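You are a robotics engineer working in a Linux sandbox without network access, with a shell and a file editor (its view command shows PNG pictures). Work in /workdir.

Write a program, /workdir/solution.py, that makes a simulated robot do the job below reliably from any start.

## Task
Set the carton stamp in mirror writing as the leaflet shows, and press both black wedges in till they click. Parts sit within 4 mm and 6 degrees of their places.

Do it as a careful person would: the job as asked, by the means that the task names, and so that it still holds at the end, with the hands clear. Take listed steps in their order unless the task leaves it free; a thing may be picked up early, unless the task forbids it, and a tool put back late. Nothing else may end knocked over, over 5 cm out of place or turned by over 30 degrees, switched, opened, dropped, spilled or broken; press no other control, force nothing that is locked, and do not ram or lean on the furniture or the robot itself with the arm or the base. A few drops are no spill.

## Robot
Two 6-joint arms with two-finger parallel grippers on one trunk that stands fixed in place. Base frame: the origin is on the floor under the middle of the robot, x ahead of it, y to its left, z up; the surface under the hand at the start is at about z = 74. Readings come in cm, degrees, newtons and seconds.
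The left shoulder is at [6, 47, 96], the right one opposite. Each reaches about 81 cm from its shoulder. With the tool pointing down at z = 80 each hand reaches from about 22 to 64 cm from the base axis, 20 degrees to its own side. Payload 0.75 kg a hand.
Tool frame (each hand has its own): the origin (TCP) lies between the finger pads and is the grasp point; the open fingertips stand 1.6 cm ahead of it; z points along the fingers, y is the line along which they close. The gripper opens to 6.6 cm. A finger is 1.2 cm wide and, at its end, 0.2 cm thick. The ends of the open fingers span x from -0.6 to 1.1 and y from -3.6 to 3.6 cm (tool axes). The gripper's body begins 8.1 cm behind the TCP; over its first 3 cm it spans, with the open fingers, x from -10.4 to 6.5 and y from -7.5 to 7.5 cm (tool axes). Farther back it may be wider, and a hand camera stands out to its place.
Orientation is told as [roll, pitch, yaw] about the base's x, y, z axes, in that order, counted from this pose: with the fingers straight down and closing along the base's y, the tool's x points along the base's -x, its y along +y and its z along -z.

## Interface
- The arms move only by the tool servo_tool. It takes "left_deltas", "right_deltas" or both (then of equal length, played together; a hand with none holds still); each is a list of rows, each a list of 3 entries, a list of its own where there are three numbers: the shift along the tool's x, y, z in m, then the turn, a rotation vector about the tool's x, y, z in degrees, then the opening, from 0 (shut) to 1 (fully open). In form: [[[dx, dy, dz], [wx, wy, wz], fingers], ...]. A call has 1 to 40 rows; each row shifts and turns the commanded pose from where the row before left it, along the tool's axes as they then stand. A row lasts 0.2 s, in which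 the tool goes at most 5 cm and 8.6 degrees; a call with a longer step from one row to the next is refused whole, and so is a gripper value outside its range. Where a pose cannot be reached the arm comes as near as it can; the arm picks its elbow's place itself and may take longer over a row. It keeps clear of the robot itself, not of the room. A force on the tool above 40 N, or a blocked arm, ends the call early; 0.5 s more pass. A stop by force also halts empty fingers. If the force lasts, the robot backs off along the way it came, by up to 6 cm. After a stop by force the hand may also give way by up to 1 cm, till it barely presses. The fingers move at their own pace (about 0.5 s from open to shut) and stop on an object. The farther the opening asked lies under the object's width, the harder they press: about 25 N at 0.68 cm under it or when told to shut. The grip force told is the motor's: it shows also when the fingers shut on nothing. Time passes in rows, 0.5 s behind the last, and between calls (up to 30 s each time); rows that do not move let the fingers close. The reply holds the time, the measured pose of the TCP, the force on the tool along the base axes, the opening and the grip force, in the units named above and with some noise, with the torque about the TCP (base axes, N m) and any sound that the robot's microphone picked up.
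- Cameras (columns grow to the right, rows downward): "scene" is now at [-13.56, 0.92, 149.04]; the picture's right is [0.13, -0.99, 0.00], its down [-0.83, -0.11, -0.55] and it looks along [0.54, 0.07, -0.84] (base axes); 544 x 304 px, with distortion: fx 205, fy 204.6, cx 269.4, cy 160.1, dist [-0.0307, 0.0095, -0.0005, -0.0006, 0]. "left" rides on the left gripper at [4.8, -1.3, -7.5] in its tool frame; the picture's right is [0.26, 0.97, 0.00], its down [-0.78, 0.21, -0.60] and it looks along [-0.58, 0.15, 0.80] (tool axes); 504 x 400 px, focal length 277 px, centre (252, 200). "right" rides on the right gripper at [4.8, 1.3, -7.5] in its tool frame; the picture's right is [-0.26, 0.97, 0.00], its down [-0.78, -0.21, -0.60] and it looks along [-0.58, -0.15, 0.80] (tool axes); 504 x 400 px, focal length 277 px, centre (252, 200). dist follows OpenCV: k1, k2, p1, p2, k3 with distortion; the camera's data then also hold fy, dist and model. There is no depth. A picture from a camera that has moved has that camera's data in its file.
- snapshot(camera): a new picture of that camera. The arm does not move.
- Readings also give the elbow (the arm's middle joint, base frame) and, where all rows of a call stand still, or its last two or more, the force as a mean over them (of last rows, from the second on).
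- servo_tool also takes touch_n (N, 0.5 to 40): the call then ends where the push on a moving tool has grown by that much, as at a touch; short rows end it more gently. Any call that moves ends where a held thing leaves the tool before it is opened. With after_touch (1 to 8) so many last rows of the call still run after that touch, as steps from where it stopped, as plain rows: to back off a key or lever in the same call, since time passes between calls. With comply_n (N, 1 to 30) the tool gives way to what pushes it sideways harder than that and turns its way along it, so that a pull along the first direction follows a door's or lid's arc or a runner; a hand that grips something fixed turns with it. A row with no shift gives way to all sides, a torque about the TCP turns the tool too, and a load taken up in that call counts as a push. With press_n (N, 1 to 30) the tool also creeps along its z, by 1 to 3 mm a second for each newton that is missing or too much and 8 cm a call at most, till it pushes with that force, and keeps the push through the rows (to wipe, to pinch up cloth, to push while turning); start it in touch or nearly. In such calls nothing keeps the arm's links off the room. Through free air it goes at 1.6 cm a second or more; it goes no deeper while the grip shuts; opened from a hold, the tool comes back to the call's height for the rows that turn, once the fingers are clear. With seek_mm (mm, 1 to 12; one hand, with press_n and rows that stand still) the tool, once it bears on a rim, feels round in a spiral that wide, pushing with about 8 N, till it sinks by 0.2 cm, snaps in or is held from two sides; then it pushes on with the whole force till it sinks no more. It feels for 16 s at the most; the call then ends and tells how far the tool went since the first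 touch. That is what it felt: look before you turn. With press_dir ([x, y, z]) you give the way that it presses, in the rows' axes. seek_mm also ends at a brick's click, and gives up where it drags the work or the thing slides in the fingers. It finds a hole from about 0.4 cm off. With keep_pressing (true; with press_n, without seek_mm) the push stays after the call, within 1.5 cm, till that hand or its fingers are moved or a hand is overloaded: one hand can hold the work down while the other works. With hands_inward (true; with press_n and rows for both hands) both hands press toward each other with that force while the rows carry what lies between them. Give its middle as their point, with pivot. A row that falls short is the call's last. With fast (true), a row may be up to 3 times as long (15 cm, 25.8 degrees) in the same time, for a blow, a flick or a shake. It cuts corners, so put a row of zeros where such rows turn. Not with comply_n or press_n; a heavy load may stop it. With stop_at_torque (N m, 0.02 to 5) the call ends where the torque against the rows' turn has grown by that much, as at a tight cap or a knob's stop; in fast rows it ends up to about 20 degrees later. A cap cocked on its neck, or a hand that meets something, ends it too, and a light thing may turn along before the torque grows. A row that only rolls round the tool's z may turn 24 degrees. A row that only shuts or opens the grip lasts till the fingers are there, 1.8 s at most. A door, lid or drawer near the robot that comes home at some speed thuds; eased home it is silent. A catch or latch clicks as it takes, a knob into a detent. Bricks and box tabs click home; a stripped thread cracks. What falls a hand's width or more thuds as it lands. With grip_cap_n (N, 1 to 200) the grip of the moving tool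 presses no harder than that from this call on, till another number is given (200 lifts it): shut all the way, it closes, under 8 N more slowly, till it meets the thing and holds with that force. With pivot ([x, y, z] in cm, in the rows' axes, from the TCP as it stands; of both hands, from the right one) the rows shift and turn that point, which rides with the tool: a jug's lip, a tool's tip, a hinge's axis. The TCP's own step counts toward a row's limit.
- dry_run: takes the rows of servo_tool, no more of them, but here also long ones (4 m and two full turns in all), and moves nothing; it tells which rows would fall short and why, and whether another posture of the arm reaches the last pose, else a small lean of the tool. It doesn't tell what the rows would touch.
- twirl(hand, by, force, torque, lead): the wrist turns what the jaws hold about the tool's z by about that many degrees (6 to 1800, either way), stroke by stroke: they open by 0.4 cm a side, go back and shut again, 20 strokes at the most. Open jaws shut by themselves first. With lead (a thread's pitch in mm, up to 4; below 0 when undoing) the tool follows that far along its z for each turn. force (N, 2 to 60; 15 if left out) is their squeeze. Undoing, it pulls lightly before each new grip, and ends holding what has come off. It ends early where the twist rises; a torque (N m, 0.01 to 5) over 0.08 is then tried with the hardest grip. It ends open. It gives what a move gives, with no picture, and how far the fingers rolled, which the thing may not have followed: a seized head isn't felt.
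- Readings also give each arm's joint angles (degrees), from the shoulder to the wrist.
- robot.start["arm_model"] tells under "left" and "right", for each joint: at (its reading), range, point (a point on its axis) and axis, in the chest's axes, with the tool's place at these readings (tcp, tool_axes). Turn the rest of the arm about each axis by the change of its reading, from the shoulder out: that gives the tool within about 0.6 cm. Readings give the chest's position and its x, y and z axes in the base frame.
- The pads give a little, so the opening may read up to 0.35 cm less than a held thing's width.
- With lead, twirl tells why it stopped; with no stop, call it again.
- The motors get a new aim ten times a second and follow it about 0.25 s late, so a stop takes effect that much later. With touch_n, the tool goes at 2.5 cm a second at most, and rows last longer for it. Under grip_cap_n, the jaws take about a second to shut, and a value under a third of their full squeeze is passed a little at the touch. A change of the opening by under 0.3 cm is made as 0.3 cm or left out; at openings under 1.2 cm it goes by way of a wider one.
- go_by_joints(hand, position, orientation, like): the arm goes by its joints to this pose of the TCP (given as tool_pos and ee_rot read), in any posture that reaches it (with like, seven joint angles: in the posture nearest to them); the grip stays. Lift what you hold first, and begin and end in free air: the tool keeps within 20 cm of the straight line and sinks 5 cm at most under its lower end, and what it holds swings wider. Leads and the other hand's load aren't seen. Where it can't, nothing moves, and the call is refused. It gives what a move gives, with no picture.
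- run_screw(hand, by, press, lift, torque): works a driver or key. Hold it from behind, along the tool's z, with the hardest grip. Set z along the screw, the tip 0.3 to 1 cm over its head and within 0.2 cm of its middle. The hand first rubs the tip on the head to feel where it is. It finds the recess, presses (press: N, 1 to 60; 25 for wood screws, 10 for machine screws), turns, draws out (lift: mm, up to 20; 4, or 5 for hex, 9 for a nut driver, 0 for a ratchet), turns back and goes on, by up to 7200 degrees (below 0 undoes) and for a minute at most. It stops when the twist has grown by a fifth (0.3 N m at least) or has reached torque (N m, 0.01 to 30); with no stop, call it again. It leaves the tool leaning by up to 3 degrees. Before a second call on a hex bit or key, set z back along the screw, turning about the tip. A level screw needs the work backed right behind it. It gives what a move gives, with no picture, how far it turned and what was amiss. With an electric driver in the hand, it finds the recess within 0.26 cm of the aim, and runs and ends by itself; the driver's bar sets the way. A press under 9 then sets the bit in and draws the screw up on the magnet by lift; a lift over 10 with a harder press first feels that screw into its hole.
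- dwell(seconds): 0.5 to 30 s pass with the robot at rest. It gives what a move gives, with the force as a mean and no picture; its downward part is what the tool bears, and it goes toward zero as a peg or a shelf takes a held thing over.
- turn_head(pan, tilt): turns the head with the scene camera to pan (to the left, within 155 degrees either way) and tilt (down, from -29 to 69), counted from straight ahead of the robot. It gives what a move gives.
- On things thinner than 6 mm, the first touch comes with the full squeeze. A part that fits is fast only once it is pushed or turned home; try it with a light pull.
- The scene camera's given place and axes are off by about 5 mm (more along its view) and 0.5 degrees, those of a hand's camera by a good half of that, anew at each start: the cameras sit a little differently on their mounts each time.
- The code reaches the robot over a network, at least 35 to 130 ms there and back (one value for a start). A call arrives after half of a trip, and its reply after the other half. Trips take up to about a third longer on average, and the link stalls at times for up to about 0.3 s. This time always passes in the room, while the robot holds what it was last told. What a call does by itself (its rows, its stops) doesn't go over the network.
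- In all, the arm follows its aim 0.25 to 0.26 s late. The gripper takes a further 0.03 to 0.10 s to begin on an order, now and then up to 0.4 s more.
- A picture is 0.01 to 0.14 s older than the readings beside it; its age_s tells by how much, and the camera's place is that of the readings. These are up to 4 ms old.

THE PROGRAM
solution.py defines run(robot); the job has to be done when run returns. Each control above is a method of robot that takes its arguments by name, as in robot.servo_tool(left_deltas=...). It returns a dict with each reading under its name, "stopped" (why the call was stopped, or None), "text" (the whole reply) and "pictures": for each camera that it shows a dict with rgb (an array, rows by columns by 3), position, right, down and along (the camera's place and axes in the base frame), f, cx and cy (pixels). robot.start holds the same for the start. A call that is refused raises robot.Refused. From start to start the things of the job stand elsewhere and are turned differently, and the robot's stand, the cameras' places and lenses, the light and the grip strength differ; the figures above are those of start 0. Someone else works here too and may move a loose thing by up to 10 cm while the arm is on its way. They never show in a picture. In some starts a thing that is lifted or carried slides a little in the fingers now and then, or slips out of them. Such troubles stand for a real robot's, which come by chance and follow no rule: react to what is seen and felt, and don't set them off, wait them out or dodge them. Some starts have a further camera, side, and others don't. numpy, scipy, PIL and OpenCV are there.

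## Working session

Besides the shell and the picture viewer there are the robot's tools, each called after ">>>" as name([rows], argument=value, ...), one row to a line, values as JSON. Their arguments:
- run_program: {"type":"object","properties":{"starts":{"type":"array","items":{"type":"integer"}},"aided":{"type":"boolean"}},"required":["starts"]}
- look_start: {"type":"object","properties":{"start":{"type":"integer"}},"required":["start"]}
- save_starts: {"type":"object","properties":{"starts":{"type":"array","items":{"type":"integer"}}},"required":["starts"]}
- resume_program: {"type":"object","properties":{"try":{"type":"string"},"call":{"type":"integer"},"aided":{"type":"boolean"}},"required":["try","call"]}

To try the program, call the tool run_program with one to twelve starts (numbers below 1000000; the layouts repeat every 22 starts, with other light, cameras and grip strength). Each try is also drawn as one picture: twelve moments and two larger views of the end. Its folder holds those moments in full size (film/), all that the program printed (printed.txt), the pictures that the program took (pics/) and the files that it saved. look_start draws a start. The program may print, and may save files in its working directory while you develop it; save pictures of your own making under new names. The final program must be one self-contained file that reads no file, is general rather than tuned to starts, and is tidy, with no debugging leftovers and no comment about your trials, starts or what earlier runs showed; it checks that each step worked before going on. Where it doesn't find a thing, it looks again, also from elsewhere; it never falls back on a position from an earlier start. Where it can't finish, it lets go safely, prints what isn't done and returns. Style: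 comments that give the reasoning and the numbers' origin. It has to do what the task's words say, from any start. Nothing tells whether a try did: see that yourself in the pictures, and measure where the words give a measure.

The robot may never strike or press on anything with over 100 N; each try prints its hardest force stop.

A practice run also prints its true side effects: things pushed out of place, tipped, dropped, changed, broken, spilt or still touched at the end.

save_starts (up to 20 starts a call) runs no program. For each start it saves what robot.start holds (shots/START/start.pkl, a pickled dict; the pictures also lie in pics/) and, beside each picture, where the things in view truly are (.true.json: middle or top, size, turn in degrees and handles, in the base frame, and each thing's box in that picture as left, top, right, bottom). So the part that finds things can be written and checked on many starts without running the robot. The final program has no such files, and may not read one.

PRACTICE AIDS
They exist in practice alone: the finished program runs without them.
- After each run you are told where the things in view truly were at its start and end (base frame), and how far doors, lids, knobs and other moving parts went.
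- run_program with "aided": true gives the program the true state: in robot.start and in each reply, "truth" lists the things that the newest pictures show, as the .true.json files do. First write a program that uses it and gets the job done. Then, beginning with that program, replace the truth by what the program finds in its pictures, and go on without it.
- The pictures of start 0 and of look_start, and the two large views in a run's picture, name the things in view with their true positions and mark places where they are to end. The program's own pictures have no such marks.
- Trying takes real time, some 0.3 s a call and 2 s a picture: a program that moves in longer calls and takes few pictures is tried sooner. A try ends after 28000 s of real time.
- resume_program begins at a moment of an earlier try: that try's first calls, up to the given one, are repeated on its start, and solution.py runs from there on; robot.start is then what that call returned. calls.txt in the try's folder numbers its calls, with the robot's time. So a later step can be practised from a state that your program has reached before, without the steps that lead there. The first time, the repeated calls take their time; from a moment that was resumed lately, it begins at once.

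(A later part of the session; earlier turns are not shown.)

```bash
cd /workdir && cat src/d_world.py
```

```text
# ---------------------------------------------------------------------------------------------
# What the robot knows. The hands truly lie up to 1 cm and 6 degrees from where they are read,
# so each picture also corrects a model of its arm: a Kalman filter whose state holds the errors
# of both arms and the pose of the chase, which serves as their common landmark.
# ---------------------------------------------------------------------------------------------
# An arm's errors and their likely sizes: an offset for each joint, sag of shoulder, elbow and
# wrist under their load, and a rest (shift and turn of the tool) that holds only nearby.
ERROR_SIZE = np.array([0.7, 0.7, 1, 2, 2, 3] + [0.7, 0.7, 1] + [0.12] * 3 + [0.35] * 3)
ERRORS = {"left": slice(0, 15), "right": slice(15, 30)}
CHASE_STATE = slice(30, 33)  # x, y, heading

# How far a thing may lie from where it is expected, as shifts and turns.
ON_TABLE = np.array([1, 1, 0, 0, 0, 8])
ANYHOW = np.array([0.6, 0.6, 0.4, 12, 12, 12])
IN_CHASE = np.array([0.1, 0.6, 0, 0, 0, 1])
IN_HAND = np.array([0.4, 0.08, 0.4, 1.5, 7, 1.5])  # tool axes: the jaws fix y and two turns

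FAR = 48  # beyond this distance a letter's strokes are under 3 px wide


def joint_errors(errors, joints):
    """By how much the true joint angles exceed their readings."""
    upper = np.sin(np.radians(joints[..., 1] + ELBOW_KINK))
    fore = np.sin(np.radians(joints[..., 1] + joints[..., 2]))
    hand = forward("left", joints * [0, 1, 1, 1, 1, 0])[..., X, Z]
    load = np.stack([0 * upper, 0.5 * upper + 0.35 * fore + 0.15 * hand, 0.7 * fore + 0.3 * hand,
                     0 * upper, hand, 0 * upper], -1)
    return errors[:6] + load * [0, errors[6], errors[7], 0, errors[8], 0]


class World:
    def __init__(self):
        self.state = np.zeros(33)
        self.covariance = np.diag(np.r_[ERROR_SIZE, ERROR_SIZE, 1, 1, 1]**2)
        self.last_joints = {}
        self.chase = None
        self.loose = []  # parts that still have to be set
        self.rows = [[], []]  # parts that stand in the channels, from right to left
        self.held = None
        self.lost = []  # places from which a part has gone

    def things(self):
        things = [self.chase, self.held] + self.rows[0] + self.rows[1] + self.loose
        return [thing for thing in things if thing is not None]

    def tool(self, hand, joints, state=None):
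        """Where the tool truly is when the joints read these angles."""
        errors = (self.state if state is None else state)[ERRORS[hand]]
        return forward(hand, joints + joint_errors(errors, joints)) @ nudge(errors[9:])

    def joints(self, hand, tool):
        """The joint readings at which the tool truly has this pose."""
        errors = self.state[ERRORS[hand]]
        true = backward(hand, tool @ inverse(nudge(errors[9:])))
        return true - joint_errors(errors, true - errors[:6])

    def arm_moved(self, hand, joints):
        """The local part of an arm's error fades as the arm leaves the place of its last look."""
        travel = np.abs(joints - self.last_joints.get(hand, joints)).sum()
        self.last_joints[hand] = joints
        rest, keep = np.arange(33)[ERRORS[hand]][9:], 0.95 * np.exp(-travel / 60)
        fade = np.ones(33)
        fade[rest] = keep
        self.state *= fade
        self.covariance *= np.outer(fade, fade)
        self.covariance[rest, rest] += (1 - keep**2) * ERROR_SIZE[9:]**2

    def chase_may_have_moved(self, distance):
        self.covariance[CHASE_STATE, CHASE_STATE] += np.diag([1, 1, 9]) * distance**2

    def place_chase(self, x, y, angle):
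        self.state[CHASE_STATE] = x, y, angle
        self.chase.pose = shift(x, y, TABLE_TOP + CHASE_TOP) @ turn(Z, angle)

    def fit(self, view, hand, joints, mount, free, reaches):
        """Fits the arm's errors, the chase and the free things to the edges in the view.

        free lists (thing, slack, axes, held); a held thing rides with the camera.
        """
        start, size = self.state.copy(), len(self.state)
        anchors = [inverse(view.camera) @ thing.pose if held else thing.pose
                   for thing, _, _, held in free]
        prior = np.zeros((size + 6 * len(free) + 1,) * 2)
        prior[:size, :size] = np.linalg.inv(self.covariance)
        # The last unknown is how far blur makes all edges seem to lie outward, in pixels.
        slacks = np.concatenate([slack for _, slack, _, _ in free] + [[0.3]])
        prior[size:, size:] = np.diag(1 / np.maximum(slacks, 0.01)**2)
        change = np.zeros(len(prior))
        camera_slopes = np.array([between(view.camera, self.tool(hand, joints, start + step) @ mount)
                                  for step in 0.01 * np.eye(size)]).T / 0.01
        fitted = [thing for thing, _, _, _ in free] + [self.chase] * (self.chase is not None)
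        present = self.things()
        for reach in reaches:
            edges = [measure(view, thing, [other for other in present if other is not thing], reach)
                     for thing in fitted]
            for _ in range(3):
                information, pull = prior.copy(), -prior @ change
                for k, (thing, (local, normals, seen)) in enumerate(zip(fitted, edges)):
                    points = carry(thing.pose, local)
                    miss = np.sum((seen - view.pixels(points)) * normals, 1) - change[-1]
                    slopes, rows = view.slopes(points, normals), np.zeros((len(miss), len(prior)))
                    rows[:, -1] = 1
                    axes, held = free[k][2:] if k < len(free) else (np.eye(3), False)
                    own = twist_slopes(slopes, points, thing.place, axes)
                    if k < len(free):
                        rows[:, size + 6 * k:size + 6 * k + 6] = own
                    if not held:
                        rows[:, :size] = -twist_slopes(slopes, points, view.eye,
                                                       view.camera[:3, :3]) @ camera_slopes
                    if thing is self.chase:
                        rows[:, CHASE_STATE] = own[:, [0, 1, 5]]
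                    # Edges count as good to 1 px, as neighbours err alike; strays count less.
                    weight = 1 / (1 + (4 * miss / reach)**2)
                    information += rows.T @ (weight[:, None] * rows)
                    pull += rows.T @ (weight * miss)
                change += np.linalg.solve(information, pull)
                self.state = start + change[:size]
                view.camera = self.tool(hand, joints) @ mount
                if self.chase is not None:
                    self.place_chase(*self.state[CHASE_STATE])
                for k, ((thing, _, axes, held), anchor) in enumerate(zip(free, anchors)):
                    thing.pose = displaced(view.camera @ anchor if held else anchor,
                                           change[size + 6 * k:size + 6 * k + 6], axes)[0]
        self.covariance = np.linalg.inv(information)[:size, :size]

    def patch(self, view, thing, margin, count=700):
        corners = thing.shape.corners + margin * np.sign(thing.shape.corners)
        others = [other for other in self.things() if other is not thing]
        return Patch(view, carry(thing.pose, corners), others, count)

    def find_chase(self, view):
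        """Looks for the chase anywhere near the middle of the table, about square to the robot."""
        shape = SHAPES["chase"]
        x, y, angle = grid(np.arange(40, 67, 2.0), np.arange(-18, 19, 2.0), [-20, -10, 0, 10, 20])
        area = box((33, -30, TABLE_TOP), (72, 30, TABLE_TOP))
        patch = Patch(view, area, [], 2500)
        patch.seen[~in_area(view.on_level(patch.pixels, TABLE_TOP))] = HIDDEN
        pose, _ = patch.search(shape, shift(x, y, TABLE_TOP + CHASE_TOP) @ turn(Z, angle),
                               ON_TABLE / 2)
        shown, match = patch.judge(shape, pose)
        if shown > 0.7 and match > 0.7:
            self.chase = self.chase or Thing("chase", pose)
            self.place_chase(*pose[:2, 3], heading(pose))
            self.chase_may_have_moved(3)

    def over_chase(self, point, margin):
        if self.chase is None:
            return False
        local = carry(inverse(self.chase.pose), point[None])[0]
        return bool(np.all(np.abs(local[:2]) < self.chase.shape.size[:2] / 2 + margin))

    def in_chase(self, part):
        return inverse(self.chase.pose) @ part.pose

    def left_face(self, part):
        """Where along its channel a part ends, in the chase's y."""
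        return self.in_chase(part)[Y, 3] + part.shape.size[X] / 2

    def stands_in(self, part, row):
        """Whether a part stands in this channel as it should, within 0.35 cm and 6 degrees."""
        local = self.in_chase(part)
        facing = abs(local[X, Y]) if part.kind in EITHER_WAY_ROUND else local[X, Y]
        off = local[[X, Z], 3] - [ROW_X[row], CHASE_FLOOR + part.shape.size[Z] / 2]
        return min(facing, local[Z, Z]) > 0.994 and np.all(np.abs(off) < 0.35)

    def settle(self, part, row, y):
        """Stands a part square in a channel, which leaves it free only along y."""
        half = 180 * (self.in_chase(part)[X, Y] < 0)
        part.pose = (self.chase.pose @ shift(ROW_X[row], y, CHASE_FLOOR + part.shape.size[Z] / 2)
                     @ turn(Z, half - 90))

    def slack(self, part):
        if part in self.rows[0] + self.rows[1]:
            return IN_CHASE
        level = np.abs(part.pose[Z, :3]).max() > 0.9995
        low = carry(part.pose, part.shape.corners)[:, Z].min() < TABLE_TOP + RELIEF + 0.1
        return ON_TABLE if level and low else ANYHOW

    def track_held(self, view, axes):
        """Finds the held part in the jaws. Returns its slack, which is small unless it has slid."""
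        part = self.held
        if (view.eye - part.place)[Z] < 0.5 * np.linalg.norm(view.eye - part.place):
            return None  # seen against the room, it cannot be measured
        for spread in (1, 2.5):
            patch = self.patch(view, part, 0.8 * spread, 2000)
            pose, gain = patch.search(part.shape, part.pose[None], IN_HAND * spread / 1.5, axes, 6)
            shown, match = patch.judge(part.shape, pose)
            if shown > 0.2 and match > 0.75:
                area = patch.render(part.shape, pose[None])[1].sum()
                if gain - patch.gain(part.shape, part.pose[None])[0] < 0.05 * area:
                    return IN_HAND / 5
                part.pose = pose
                return IN_HAND
        return None

    def forget(self, part):
        for parts in (self.loose, *self.rows):
            if part in parts:
                parts.remove(part)
        self.lost.append(part.place)

    def track(self, view):
        """Finds the known parts again, and forgets loose ones that are plainly not there."""
        found = []
        for part in self.rows[0] + self.rows[1] + self.loose:
            distance = np.linalg.norm(part.place - view.eye)
            corners = view.pixels(carry(part.pose, part.shape.corners))
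            if distance > FAR or np.mean(view.colour_at(corners) != HIDDEN) < 0.25:
                continue
            patch = self.patch(view, part, 1.0)
            pose, _ = patch.search(part.shape, part.pose[None], self.slack(part) / 2)
            shown, match = patch.judge(part.shape, pose)
            if shown > 0.45 and match > 0.7:
                part.pose = pose
                found.append(part)
                if part in self.loose and shown > 0.88:
                    self.read_again(view, patch, part, distance)
            elif part in self.loose:
                shown, match = patch.judge(part.shape, part.pose)
                if shown > 0.6 and match < 0.65:
                    self.forget(part)
        return found

    def read_again(self, view, patch, part, distance):
        """A nearer look may correct which block this is, or which way a wedge lies."""
        if part.kind == "wedge":
            self.weigh_wedge(view, part)
        elif part.pose[Z, Z] > 0.9:
            if distance < max(0.75 * part.read_from, 24):
                self.read_sign(view, patch, part)
        elif distance < 24:
            pixels = patch.pixels[patch.render(part.shape, part.pose[None])[1][0]]
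            again = self.recognise(view, pixels, list(BLOCKS), part)
            if again is not None:
                part.kind, part.pose, part.read_from = again.kind, again.pose, again.read_from

    def read_sign(self, view, patch, part):
        """Tries every kind of block in an upright block's place, in each quarter turn."""
        poses = part.pose @ turn(Z, [0, 90, 180, 270])
        rivals = sorted(BLOCKS, key=lambda kind: -patch.gain(SHAPES[kind], poses).max())[:5]
        trials = {kind: patch.search(SHAPES[kind], poses, self.slack(part) / 4) for kind in rivals}
        part.kind = max(trials, key=lambda kind: trials[kind][1])
        part.pose = trials[part.kind][0]
        distance = np.linalg.norm(view.eye - part.place)
        if (view.eye - part.place) @ part.pose[:3, Z] > 0.4 * distance:
            part.read_from = distance

    def weigh_wedge(self, view, part):
        """Only its chamfers tell a wedge's foot, so each way it may lie is fitted to the edges."""
        if self.slack(part) is not ON_TABLE:
            return
        others = [other for other in self.things() if other is not part]
        patch, trials = self.patch(view, part, 1.0), []
        angles = np.arange(0, 180, 7.5)
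        for way in resting_ways("wedge")[[0, 1, 3, 5]]:
            poses = shift(*part.place[:2], TABLE_TOP) @ turn(Z, angles) @ way
            gains = patch.gain(part.shape, poses)
            best = np.argmax(gains)
            second = np.argmax(np.where(np.abs(np.sin(np.radians(angles - angles[best]))) > 0.5,
                                        gains, -np.inf))
            halves = (0,) if abs(way[Z, Z]) > 0.5 else (0, 180)
            for k, half in itertools.product((best, second), halves):
                trial = Thing("wedge", displaced(poses[k], [0, 0, 0, 0, 0, half], np.eye(3))[0])
                trials.append((misfit(view, trial, others), trial.pose))

        def alike(one, other):
            return one[:3, Z] @ other[:3, Z] > 0.9 and abs(one[:3, Y] @ other[:3, Y]) > 0.9

        least, pose = min(trials, key=lambda trial: trial[0])
        lead = (min(miss for miss, other in trials if not alike(pose, other)) - least) / (least + 0.1)
        if alike(pose, part.pose):
            part.pose, part.lead = pose, part.lead + lead
        else:
            if lead > part.lead:
                part.pose = pose
            part.lead = abs(part.lead - lead)

    def strange_blobs(self, view, colours):
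        """Pixel lists of the patches of these colours that no known thing accounts for."""
        mask = np.isin(view.colours, colours).astype(np.uint8)
        for thing in self.things():
            if thing is not self.chase:
                view.fill(mask, carry(thing.pose, thing.shape.corners), 0, 2)
        mask = cv2.morphologyEx(mask, cv2.MORPH_OPEN, np.ones((5, 5), np.uint8))
        count, index = cv2.connectedComponents(mask)
        for label in range(1, count):
            pixels = np.argwhere(index == label)[:, ::-1].astype(float)
            place = view.on_level(pixels.mean(0)[None], TABLE_TOP + 1.1)[0]
            area = len(pixels) * ((place - view.eye) @ view.camera[:3, Z] / view.focal)**2
            cut_off = np.mean(view.colour_at(pixels[::5] + bar(-3, 3, -3, 3)[:, None]) == HIDDEN)
            if (in_area(place) and np.linalg.norm(place - view.eye) < FAR and 2.5 < area < 50
                    and cut_off < 0.02):
                yield pixels

    def recognise(self, view, pixels, kinds, instead=None):
        """The part that explains a blob, if one of these kinds does."""
        middle = pixels.mean(0)[None]
        place = view.on_level(middle, TABLE_TOP + 1.1)[0]
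        on_chase = self.over_chase(view.on_level(middle, TABLE_TOP + 3)[0], 1.5)
        patch = Patch(view, place + box((-2.9, -2.9, -1.2), (2.9, 2.9, 2.5 + 2 * on_chase)),
                      [thing for thing in self.things() if thing is not instead], 1100)
        # Most parts rest as they were laid out. Only one that has gone missing may lie on another
        # face or, on the chase, askew on its floor, its rim or its blocks.
        fallen = [kind for kind in kinds
                  if self.count(kind) < 0 or (instead is not None and kind == instead.kind)]
        attempts = [(kinds, [1] if kinds == ["wedge"] else [0], [0], ON_TABLE / 4),
                    (fallen, range(6), [0], ON_TABLE / 4)]
        if on_chase:
            attempts.append((fallen, range(6), [1.3, 2.4, 3.8], ANYHOW / 1.5))
        best = None
        for candidates, faces, heights, slack in attempts:
            starts = []
            for kind, face, height in itertools.product(candidates, faces, heights):
                way = resting_ways(kind)[face]
                x, y, _ = view.on_level(middle, TABLE_TOP + height + way[Z, 3] - 0.1)[0]
                poses = shift(x, y, TABLE_TOP + height) @ turn(Z, np.arange(0, 360, 10)) @ way
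                gains = patch.gain(SHAPES[kind], poses)
                starts += [(gains[k], kind, poses[k]) for k in np.argsort(-gains)[:2]]
            for _, kind, pose in sorted(starts, key=lambda start: -start[0])[:5 + len(faces)]:
                pose, gain = patch.search(SHAPES[kind], pose[None], slack, rounds=5)
                if best is None or gain > best[0]:
                    best = gain, Thing(kind, pose)
            part = best[1]
            if part.kind != "wedge" and part.pose[Z, Z] > 0.9:
                self.read_sign(view, patch, part)
            shown, match = patch.judge(part.shape, part.pose)
            depth, _ = part.shape.cast(part.pose[None], view.eye, view.rays(pixels[::3]))
            if shown > 0.7 and match > 0.78 and np.isfinite(depth).mean() > 0.85:
                distance = np.linalg.norm(view.eye - part.place)
                if (view.eye - part.place) @ part.pose[:3, Z] > 0.4 * distance:
                    part.read_from = distance
                return part
        return None

    def count(self, kind):
        """How many more parts of this kind are known than the leaflet asks for."""
        return (sum(thing.kind == kind for thing in self.things())
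                - (ORDER[0] + ORDER[1]).count(kind))

    def all_known(self):
        return len(self.things()) > len(ORDER[0] + ORDER[1])

    def discover(self, view):
        """Adds the parts that the view shows for the first time, as long as any is missing."""
        found = []
        for colours, kinds in (((WOOD, RED), list(BLOCKS)), ((BLACK,), ["wedge"])):
            if all(self.count(kind) >= 0 for kind in kinds):
                continue
            for pixels in self.strange_blobs(view, colours):
                part = self.recognise(view, pixels, kinds)
                if part is not None:
                    self.loose.append(part)
                    found.append(part)
                    if part.kind == "wedge":
                        self.weigh_wedge(view, part)
        return found

    def take_in(self, view, hand, joints, mount):
        """Updates everything from one picture. Returns the parts that were seen in it."""
        if self.chase is None:
            self.find_chase(view)
        if self.chase is not None:
            # The chase alone first sets the camera right; its edges count in the fit below.
            covariance, camera = self.covariance, view.camera
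            self.fit(view, hand, joints, mount, [], (12, 6))
            self.covariance = covariance
            if self.held is not None:
                self.held.pose = view.camera @ inverse(camera) @ self.held.pose
            view.tell_chase(self.chase)
        axes = (view.camera @ inverse(mount))[:3, :3]
        slack = None if self.held is None else self.track_held(view, axes)
        free = [] if slack is None else [(self.held, slack, axes, True)]
        parts = self.track(view) + self.discover(view)
        free += [(part, 2 * self.slack(part), np.eye(3), False) for part in parts]
        self.fit(view, hand, joints, mount, free, (6, 3, 2))
        for row, parts in enumerate(self.rows):
            for part in parts:
                self.settle(part, row, self.in_chase(part)[Y, 3])
        return [part for part, _, _, _ in free]
```

```bash
cd /workdir && cat src/e_plan.py src/f_arm.py
```

```text
# ---------------------------------------------------------------------------------------------
# Planning. Poses of a hand are rated by how near they come to the joints' ends and to a height
# map of the table; a part that cannot go straight into the chase is set down and taken anew.
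# ---------------------------------------------------------------------------------------------
FULL_GAP = 6.6
ROOM = 2.0  # by how much the jaws are wider than the part that they come for

# Joint ranges with a margin for friction and error; the wrist's bend also keeps clear of zero,
# where its two rolls line up. Within SOFT of an end, a pose starts to cost.
JOINT_LOW = np.array([-120, -60, 21, -165, 10, -168])
JOINT_HIGH = np.array([120, 69.2, 160, 165, 121, 168])
SOFT = np.array([10, 7, 10, 40, 18, 25])
SPARE = np.array([40, 0.8, 8, 8, 4, 6])  # how much of the margin a correction may use up

# Corners of the gripper's rail, of the hand camera, of the housing opposite it and of the wrist.
BODY = np.array([(x, y, -8.1) for x in (-3.5, 3.5) for y in (-7.5, -3.7, 0, 3.7, 7.5)]
                + [(x, y, z) for x, z in ((6.7, -7.8), (-10.5, -9.5), (-11.5, -11.6), (-7.5, -9))
                   for y in (-2.4, 0, 2.4)]
                + [(x, y, -20) for x in (-4, 4) for y in (-4, 4)])


def finger_points(gap):
    return np.array([corner for side in (-1, 1) for depth in (0, 0.6, 1.2, 2, 3, 4.5, 6)
                     for corner in finger_corners(gap, side, depth, 0.82 + 0.25 * depth,
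                                                  -0.13 - 0.35 * depth, 0, 0.32 + 0.45 * depth)])


def leaning(azimuth, lean):
    """The tool leaning from straight down toward an azimuth, with its camera on the upper side."""
    return turn(Z, azimuth) @ turn(Y, -np.asarray(lean)) @ turn(Z, 180) @ FINGERS_DOWN


def raised(pose, height):
    return shift(0, 0, height) @ pose


def strain(joints):
    room = np.nan_to_num(np.minimum(joints - JOINT_LOW, JOINT_HIGH - joints), nan=-1) / SOFT
    return np.where(room.min(-1) < 0, np.inf, np.sum(np.clip(1 - room, 0, 1)**2, -1))


class Heights:
    """How high things stand over each cell of the table, as it is and grown by 1 cm."""

    CELL, CORNER = 0.2, np.array([-10, -90])

    def __init__(self, world, without=(), filled=False):
        self.exact = np.full((550, 900), TABLE_TOP, np.float32)
        # The robot's platform, and the leaflet that leans back behind the chase.
        self.draw(box((-10, -90, 0), (19.5, 90, 0)), 84)
        middle = 0 if world.chase is None else world.chase.place[Y]
        for x in np.arange(72.5, 86):
            self.draw(box((x, middle - 21, 0), (100, middle + 21, 0)), TABLE_TOP + 2.2 * (x - 71.5))
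        if world.chase is not None:
            pose = world.chase.pose
            self.draw(carry(pose, world.chase.shape.corners), pose[Z, 3] + CHASE_TOP)
            for x in ROW_X:
                self.draw(carry(pose, box((x - 1.9, -ROW_END + 0.1, 0), (x + 1.9, ROW_END - 0.1, 0))),
                          pose[Z, 3] + CHASE_FLOOR + filled * SHAPES["wedge"].size[Z])
        parts = [carry(part.pose, box(-part.shape.size / 2, part.shape.size / 2))
                 for part in world.rows[0] + world.rows[1] + world.loose if part not in without]
        for corners in sorted(parts, key=lambda corners: corners[:, Z].max()):
            self.draw(corners, corners[:, Z].max())
        self.grown = cv2.dilate(self.exact, cv2.getStructuringElement(cv2.MORPH_ELLIPSE, (11, 11)))

    def cells(self, points):
        return np.clip((points[..., :2] - self.CORNER) / self.CELL + 0.5, 0, [549, 899]).astype(int)

    def draw(self, corners, height):
        hull = cv2.convexHull(self.cells(corners)[:, ::-1].astype(np.int32))
        cv2.fillConvexPoly(self.exact, hull, float(height))

    def clearance(self, poses, points, grown=True):
        """The least height of the points, carried by each pose, over what lies under them."""
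        points = carry(poses, points)
        cells = self.cells(points)
        under = (self.grown if grown else self.exact)[cells[..., X], cells[..., Y]]
        return np.min(points[..., Z] - under, -1)


def rate(world, hand, tools, heights, gap):
    """A cost for each tool pose: inf where the arm cannot go, or where the hand would touch."""
    cost = np.full(tools.shape[:-2], np.inf)
    down = tools[..., Z, Z] < -0.4
    cost[down] = strain(world.joints(hand, tools[down]))
    good = np.isfinite(cost)
    body = heights.clearance(tools[good], BODY)
    fingers = heights.clearance(tools[good], finger_points(gap), grown=False)
    crowded = heights.clearance(tools[good], finger_points(gap)) < 0
    cost[good] += np.where((body < 0.4) | (fingers < 0.1), np.inf,
                           np.clip(2.5 - body, 0, 3)**2 / 2 + 3 * (body < 0.9) + 0.5 * crowded)
    return cost


def grasps(kind):
    """All grips of a part, as tool poses in the part's frame, and the width that each one spans.

    The jaws close along one of its axes, and come from any side in steps of 5 degrees. The
    fingertips go to its middle: that is level with the rim when a block stands in its channel.
    Across a wedge they stay higher, to clear the block beside it.
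    """
    axis, azimuth, lean = grid([X, Y, Z], [0, 180], np.arange(-180, 180, 5))
    closing = np.array([turn(Z, 90), turn(Z, 0), turn(X, 90)])[axis]
    height = 0.7 * (axis == X) if kind == "wedge" else np.full(len(axis), -0.1)
    return (shift(0, 0, height) @ closing @ leaning(azimuth, lean) @ shift(*-FINGERTIP),
            SHAPES[kind].size[axis])


def rate_grasps(world, hand, kind, poses, heights, wanted=True, room=ROOM):
    """Costs (pose, grasp) of taking a part from these poses, or of setting it down there."""
    tools, widths = grasps(kind)
    cost = np.full((len(poses), len(tools)), np.inf)
    for width in np.unique(widths):
        columns = np.flatnonzero((widths == width) & wanted)
        # The fingers have to come from above, with the jaws about level.
        rows, kept = np.nonzero((poses[:, Z, :3] @ tools[columns, :3, Z].T < -0.5)
                                & (np.abs(poses[:, Z, :3] @ tools[columns, :3, Y].T) < 0.6))
        placed = poses[rows] @ tools[columns[kept]]
        # The camera sees best from straight above, where a lean of 35 degrees puts it.
        sidelong = np.degrees(np.arccos(np.clip(placed[:, Z, :3] @ [0.57, 0, -0.82], -1, 1)))
        cost[rows, columns[kept]] = rate(world, hand, placed, heights, width + room) + sidelong / 80
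    return cost


def loading_poses(world, kind, row):
    """Poses of a part standing in the free left end of its channel, and their costs.

    Tipping it toward the left shoulder lengthens the reach. That is harmless, as it turns in the
    plane of the channel and falls level when let go.
    """
    size = SHAPES[kind].size
    if kind == "wedge":
        places, tips = [ROW_END - 1.2], [0, 2, 4]
    else:
        # Each finger needs room beside the block: 0.9 cm at the wall, and 1.5 cm at the taller
        # block on its right. More room at the wall lets the push that follows begin lower.
        last = world.rows[row][-1] if world.rows[row] else None
        face = -ROW_END if last is None else world.left_face(last)
        places = [y for y in ROW_END - size[X] / 2 - np.array([2.7, 2.1, 1.5, 0.9])
                  if y - size[X] / 2 - face > 1.8] or [ROW_END - size[X] / 2 - 0.9]
        tips = [0, 3, 6, 9, 12]
    y, tip, half = grid(places, tips, [0, 180] if kind in EITHER_WAY_ROUND else [0])
    height = CHASE_FLOOR + size[Z] / 2 + size[X] / 2 * np.sin(np.radians(tip))
    return (shift(ROW_X[row], y, height + (0.7 if kind == "wedge" else 0)) @ turn(X, -tip)
            @ turn(Z, half - 90), tip / 12 + (y - min(places)) / 4)


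def rate_loading(world, tools, heights):
    """Costs of tool poses over the chase: jaws along the row, with the camera looking down."""
    cost = np.full(tools.shape[:-2], np.inf)
    local = inverse(world.chase.pose) @ tools
    lean = np.degrees(np.arctan2(local[..., X, Z], -local[..., Z, Z]))
    good = (local[..., Y, Y] < -0.9) & (lean > 15) & (lean < 48)
    body = heights.clearance(tools[good], BODY)
    cost[good] = (2 * strain(world.joints("left", tools[good])) + np.abs(lean[good] - 32) / 15
                  + np.where(body < 0.9, np.inf, np.clip(2.5 - body, 0, 2)**2 / 2))
    return cost


def free_spots(heights, count):
    """Places on the table with nothing near, in the region that both hands reach well."""
    x, y = grid(np.arange(26, 50, 1.0), np.arange(-24, 45, 1.0))
    room = cv2.distanceTransform((heights.exact <= TABLE_TOP).astype(np.uint8), cv2.DIST_L2, 5)
    room = room[tuple(heights.cells(np.c_[x, y]).T)] * heights.CELL
    cost = np.clip(7 - room, 0, 7)**2 / 6 + np.hypot((x - 36) / 20, (y - 10) / 40)
    spots = []
    for k in np.argsort(cost):
        if room[k] > 3.6 and all(np.hypot(x[k] - a, y[k] - b) > 4 for a, b, _ in spots):
            spots.append((x[k], y[k], cost[k]))
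    return np.array(spots[:count])


def table_poses(kind, heights, faces=range(6)):
    """Poses in which a part may be set down, and their costs."""
    spots, ways = free_spots(heights, 20), resting_ways(kind)
    spot, angle, face = grid(range(len(spots)), np.arange(0, 360, 15), faces)
    return (shift(spots[spot, 0], spots[spot, 1], TABLE_TOP) @ turn(Z, angle) @ ways[face],
            spots[spot, 2] + 2.0 * (ways[face, Z, Z] < -0.5))


class Move:
    """A part's next move: the hand, its grip, and where the part is then to go."""

    def __init__(self, cost, part, hand, grip, square, width, room, goal):
        self.cost, self.part, self.hand, self.width, self.room = cost, part, hand, width, room
        self.grip = grip  # the tool in the part's frame as the jaws close
        self.square = square  # and once they have squared the part
        self.goal = goal  # a pose on the table, or None for the chase

    def tool(self):
        return self.part.pose @ self.grip


def rate_taking(world, part, heights):
    """Costs (hand, manner, grasp) of taking a part from where it lies, and the manners.

    The first manner is square, at the middle and with the jaws wide. Between other things they
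    may open less. At the end of the reach they may be turned or tipped a little, or grip nearer
    the corner that faces the shoulder. A manner is told as a change of the part's frame.
    """
    spin, tip, room, *nearer = grid([0, -10, 10, -20, 20, -30, 30], [0, 2.5, 8], [ROOM, 0.9],
                                    [0, 1], [0, 1], [0, 1])
    kept = (room == ROOM) | ((spin == 0) & (tip == 0))
    spin, tip, room, nearer = spin[kept], tip[kept], room[kept], np.array(nearer).T[kept]
    tools, half = grasps(part.kind)[0], part.shape.corners.max(0)
    closing, facing = np.abs(tools[:, :3, Y]).round(), shift(*-part.place) @ part.pose
    costs, manners = np.zeros((2, len(spin), len(tools))), []
    for cost, hand in zip(costs, SIDE):
        toward = bearing(hand, part.place)
        corner = np.sign((shoulder(hand) - part.place) @ part.pose[:3, :3])
        manner = (shift(*(nearer * corner * np.minimum(0.55 * half, half - 0.6)).T)
                  @ inverse(facing) @ turn(Z, toward) @ turn(Y, -tip) @ turn(Z, spin - toward)
                  @ facing)
        for value in (ROOM, 0.9):
            poses = part.pose @ manner[room == value]
            cost[room == value] = rate_grasps(world, hand, part.kind, poses, heights, room=value)
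        # Both fingertips have to close on their faces, at least 0.4 cm from the edges.
        grips = manner[:, None] @ tools
        tips, line = np.abs(carry(grips, FINGERTIP[None])[..., 0, :]), np.abs(grips[..., :3, Y])
        ends = tips + line * (closing @ half / np.sum(line * closing, -1))[..., None]
        cost[np.any(np.where(closing, tips > 0.15, ends > half - 0.4), -1)] = np.inf
        manners.append(manner)
    extra = np.abs(spin) / 7 + tip / 5 + 1.2 * nearer.sum(1) + 2 * (ROOM - room)
    return costs + extra[:, None], np.array(manners), room


def plan(world, part, row, straight_in=True):
    """The first move of the cheapest chain of grips that ends with the part in its channel."""
    heights = Heights(world, [part])
    tools, widths = grasps(part.kind)
    here, manners, room = rate_taking(world, part, heights)
    # value is the cost that is still to come once a hand has the part in a certain grip.
    seats, seat_cost = loading_poses(world, part.kind, row)
    value = np.full((2, len(tools)), np.inf)
    value[0] = np.min(rate_loading(world, (world.chase.pose @ seats)[:, None] @ tools, heights)
                      + seat_cost[:, None], 0)
    total, goals = np.full(here.shape, np.inf), None
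    if straight_in:
        total[:, 0] = here[:, 0] + value
    poses, pose_cost = table_poses(part.kind, heights)
    for _ in range(4):
        if total.min() < (3.5 if goals is None else np.inf):
            break
        # One more regrasp: the best table poses for the grips so far, and the grips that lead
        # to those poses.
        onward = pose_cost + np.min([rate_grasps(world, hand, part.kind, poses, heights,
                                                 np.isfinite(value[k])) + value[k]
                                     for k, hand in enumerate(SIDE)], (0, 2))
        best = np.flatnonzero(np.isfinite(onward))
        best = best[np.random.default_rng(0).permutation(len(best))[:700]]
        if len(best) == 0:
            break
        setting = np.array([rate_grasps(world, hand, part.kind, poses[best], heights)
                            + onward[best, None] for hand in SIDE]) + 1.0
        value = setting.min(1)
        if total.min() < (here + value[:, None]).min():
            break
        total, goals = here + value[:, None], poses[best][setting.argmin(1)]
    if not np.isfinite(total.min()):
        return None
    k, manner, grasp = np.unravel_index(np.argmin(total), total.shape)
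    return Move(total.min(), part, list(SIDE)[k], manners[k, manner] @ tools[grasp], tools[grasp],
                widths[grasp], room[manner], None if goals is None else goals[k, grasp])


# ---------------------------------------------------------------------------------------------
# An arm. Its joints are soft and stick, so each one is aimed ahead of where it is to stop, and
# the aim is taken back once it is there, lest it creep on.
# ---------------------------------------------------------------------------------------------
PARKED = np.array([5.0, -15, 125, 0, 70, 0])  # before its own shoulder, 22 cm over the table
MOST_ROWS = 40

# N m per radian of shoulder, elbow and wrist, from the force read while leaning on a stop. The
# other joints bear no load in a press that leans straight away from the shoulder.
STIFFNESS = np.array([np.inf, 255, 400, np.inf, 168, np.inf])


class Upset(Exception):
    """A move did not go as planned; things have to be looked at anew."""


def play(joints):
    """Middle and half width of the band by which an aim may lead a joint without moving it.

    The numbers come from driving each joint to and fro. The shoulder's grow with its load.
    """
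    load = np.sin(np.radians(joints[..., 1:2] + ELBOW_KINK))
    return ([0, -0.58, -0.3, 0, 0, 0] + load * [0, -1.26, 0, 0, 0, 0],
            [0.14, 0.77, 0.42, 0.19, 0.23, 0.15] + load * [0, 0.65, 0, 0, 0, 0])


def apart(one, other):
    """The distance and the angle between two poses."""
    step = inverse(one) @ other
    cosine = (np.trace(step[..., :3, :3], axis1=-2, axis2=-1) - 1) / 2
    return np.linalg.norm(step[..., :3, 3], axis=-1), np.degrees(np.arccos(np.clip(cosine, -1, 1)))


class Arm:
    def __init__(self, robot, hand, world):
        self.robot, self.hand, self.world = robot, hand, world
        picture = robot.start["pictures"][hand]
        self.told_mount = inverse(tool_reading(robot.start, hand)) @ camera_pose(picture)
        self.mount, self.mounts = self.told_mount, []
        self.table = table_colour(picture["rgb"])
        self.read(robot.start)
        self.aim = self.joints  # the joint angles of the commanded pose
        self.opening = 1.0
        self.in_hand = None  # the held part's pose in the tool frame
        self.clicks = 0
        # For each pixel, how many pixels away the open fingers and the picture's border are.
        view = View(picture, self.mount, self.table)
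        self.focal, self.centre = view.focal, view.centre
        free = np.pad(np.ones(np.array(view.colours.shape) - 2, np.uint8), 1)
        for hull in finger_hulls(FULL_GAP):
            view.fill(free, hull, 0, 2)
        self.free = cv2.distanceTransform(free, cv2.DIST_L2, 5)

    def read(self, reply):
        # The pose is read more finely than the joint angles.
        self.joints = backward(self.hand, tool_reading(reply, self.hand))
        self.gap = reply[self.hand + "_finger_gap"]

    def tool(self):
        return self.world.tool(self.hand, self.joints)

    def send(self, aims, fast=False):
        """Plays a row for each aim, or several where one would be too long. Returns the reply."""
        aims = np.vstack([self.aim, aims])
        distance, angle = apart(forward(self.hand, aims[:-1]), forward(self.hand, aims[1:]))
        counts = (np.maximum(distance / 4.7, angle / 8.2) / (3 if fast else 1)).astype(int) + 1
        aims = np.vstack([np.linspace(a, b, n + 1)[1:] for a, b, n in zip(aims, aims[1:], counts)])
        for first in range(0, len(aims), MOST_ROWS):
            chunk = np.vstack([self.aim, aims[first:first + MOST_ROWS]])
            poses = forward(self.hand, chunk)
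            steps = [between(a, b) for a, b in zip(poses, poses[1:])]
            rows = [[(step[:3] / 100).tolist(), step[3:].tolist(), self.opening] for step in steps]
            reply = self.robot.servo_tool(**{self.hand + "_deltas": rows}, fast=fast)
            self.read(reply)
            self.aim = chunk[-1]
            self.clicks += any(word in str(reply.get("heard")) for word in ("click", "snap"))
            if reply["stopped"]:
                self.aim = self.joints  # a stop makes the measured pose the commanded one
                raise Upset(reply["stopped"])
        # No part is as thin as 0.9 cm.
        if self.in_hand is not None and self.gap < 0.9:
            raise Upset("the part has slipped out")
        return reply

    def paced(self, path, pace):
        """Stops along a dense path of joint readings, at most pace cm apart, easing in and out."""
        distance, angle = apart(forward(self.hand, path[:-1]), forward(self.hand, path[1:]))
        # A row may turn 3 degrees for each cm of the pace, and 7 in any case.
        angle = np.maximum(angle, 0.8 * np.abs(np.diff(path, axis=0)).max(1))
        effort = np.r_[0, np.cumsum(np.maximum(distance / pace, angle / max(7, 3 * pace)) + 1e-9)]
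        time = np.linspace(0, 1, int(np.ceil(1.25 * effort[-1])) + 1)[1:]
        done = np.interp(time, [0, 0.15, 0.85, 1], [0, 0.065, 0.935, 1]) * effort[-1]
        return np.stack([np.interp(done, effort, angles) for angles in path.T], 1)

    def follow(self, stops, free=True, fast=False):
        """Goes through these joint readings, one in each row. free: nothing is touched."""
        sense, aims = np.zeros(6), []
        for before, after in zip(np.vstack([self.joints, stops]), stops):
            sense = np.clip(sense + (after - before) / 0.04, -1, 1)
            middle, half = play(after)
            aims.append(after + middle + half * sense)
        # The robot leaves errors of up to 0.5 degrees in its aims till a longer step makes it
        # solve them anew; a twitch of the last joint is such a step, and moves nothing else.
        sense[5] = 1 if sense[5] >= 0 else -1
        last = stops[-1] + middle + half * sense
        self.send(aims + [last - [0, 0, 0, 0, 0, 1.3 * sense[5]], last, stops[-1] + middle], fast)
        if free:
            # A miss beyond the usual scatter shows that the commanded pose is not as reckoned.
            miss = (np.abs(sense) == 1) * (self.joints - stops[-1])
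            self.aim = self.aim + miss - 0.75 * np.clip(miss, -0.4, 0.4)

    def glide(self, tools, pace=1.2, free=True):
        """Takes the tool through these poses in straight lines."""
        corners = [self.tool()] + list(tools)
        poses = np.array([a @ nudge(share * between(a, b)) for a, b in zip(corners, corners[1:])
                          for share in np.linspace(0.1, 1, 10)])
        path = self.world.joints(self.hand, poses)
        if not np.all((path > JOINT_LOW - SPARE) & (path < JOINT_HIGH + SPARE)):
            raise Upset("out of reach")
        self.follow(self.paced(np.vstack([self.joints, path]), pace), free)

    def rise(self, height):
        """Goes straight up or, where the joints do not allow that, raises the shoulder."""
        joints = self.world.joints(self.hand, raised(self.tool(), height))
        if not np.abs(joints - self.joints).max() < 25:
            joints = self.joints - [0, height, 0, 0, 0, 0]
        self.follow(self.paced(np.linspace(self.joints, joints, 10), 1.5))

    def trim(self, tool, tolerance):
        """Corrects the pose till it is within tolerance, or as near as four tries bring it."""
        for _ in range(4):
            distance, angle = apart(self.tool(), tool)
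            if distance > 0.9:
                raise Upset("something is in the way")
            if angle < 0.8 and np.all(np.abs(self.tool()[:3, 3] - tool[:3, 3]) < tolerance):
                break
            self.follow(self.world.joints(self.hand, tool)[None])

    def travel(self, joints, gap=None):
        """Goes to these readings by its joints, with the shoulder raised to clear all things."""
        if not np.all((joints > JOINT_LOW - SPARE) & (joints < JOINT_HIGH + SPARE)):
            raise Upset("out of reach")
        if gap is not None:
            self.opening = gap / FULL_GAP
        points = np.vstack([BODY, finger_points(FULL_GAP)])
        if self.in_hand is not None:
            points = np.vstack([points, carry(self.in_hand, self.world.held.shape.corners)])
        heights = Heights(self.world)
        # A part that is not known yet may stand anywhere.
        heights.grown = np.maximum(heights.grown, TABLE_TOP + 3.2)
        for lift in np.arange(0, 40, 1.5)[:, None] * [0, -1, 0, 0, 0, 0]:
            crossing = np.linspace(self.joints, joints, 60) + lift
            if heights.clearance(self.world.tool(self.hand, crossing), points).min() > 2:
                break
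        stops = self.paced(crossing, 6 if self.in_hand is None else 5)
        if lift.any():
            stops = np.vstack([self.paced(np.linspace(self.joints, crossing[0]), 2.5), stops,
                               self.paced(np.linspace(crossing[-1], joints), 2.5)])
        self.follow(stops, fast=True)

    def park(self):
        if np.abs(self.joints - PARKED).max() > 5:
            self.travel(PARKED, FULL_GAP)

    def grip(self, gap):
        self.opening = min(gap / FULL_GAP, 1.0)
        self.send([self.aim])

    def press(self, forces):
        """Presses straight down with the fingertips, harder and harder, till something clicks.

        The arm is six times as stiff toward its shoulder as downward, so a command straight down
        would push askew. Each joint is led by its share of the load instead, and what the force
        reading then shows amiss is taken off.
        """
        tips = carry(forward(self.hand, self.joints + np.vstack([np.zeros(6), 0.01 * np.eye(6)])),
                     FINGERTIP[None])[:, 0]
        levers = (tips[1:] - tips[0]) / 100 / np.radians(0.01)
        give = np.degrees(levers / STIFFNESS[:, None])
        rest, asked, felt, clicks = self.aim, np.zeros(3), np.zeros(3), self.clicks
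        for force in forces:
            wanted = np.array([0, 0, force])
            reply = self.send([self.aim - give @ (wanted - asked + 0.6 * (asked - felt))] * 4)
            asked, felt = wanted, np.array(reply[self.hand + "_wrist_force"])
            if self.clicks > clicks:
                break
        self.send(np.linspace(self.aim, rest, 4)[1:])

    def look(self):
        """Takes a picture into the world's model. Returns the parts that it shows."""
        world, held = self.world, self.world.held
        picture = self.robot.snapshot(camera=self.hand)["pictures"][self.hand]
        self.joints = backward(self.hand, camera_pose(picture) @ inverse(self.told_mount))
        if held is None and self.gap > FULL_GAP - 0.1 and len(self.mounts) < 5:
            mount, quality = true_mount(picture, self.told_mount, self.gap, self.table)
            if quality > 0.7:
                self.mounts.append(mount)
                self.mount = np.median(self.mounts, 0)
        world.arm_moved(self.hand, self.joints)
        tool = self.tool()
        if held is not None:
            held.pose = tool @ self.in_hand
        view = View(picture, tool @ self.mount, self.table)
        for hull in finger_hulls(self.gap):
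            view.fill(view.colours, carry(tool, hull), HIDDEN, 2)
        seen = world.take_in(view, self.hand, self.joints, self.mount)
        if held is not None:
            self.in_hand = inverse(self.tool()) @ held.pose
        return seen
```

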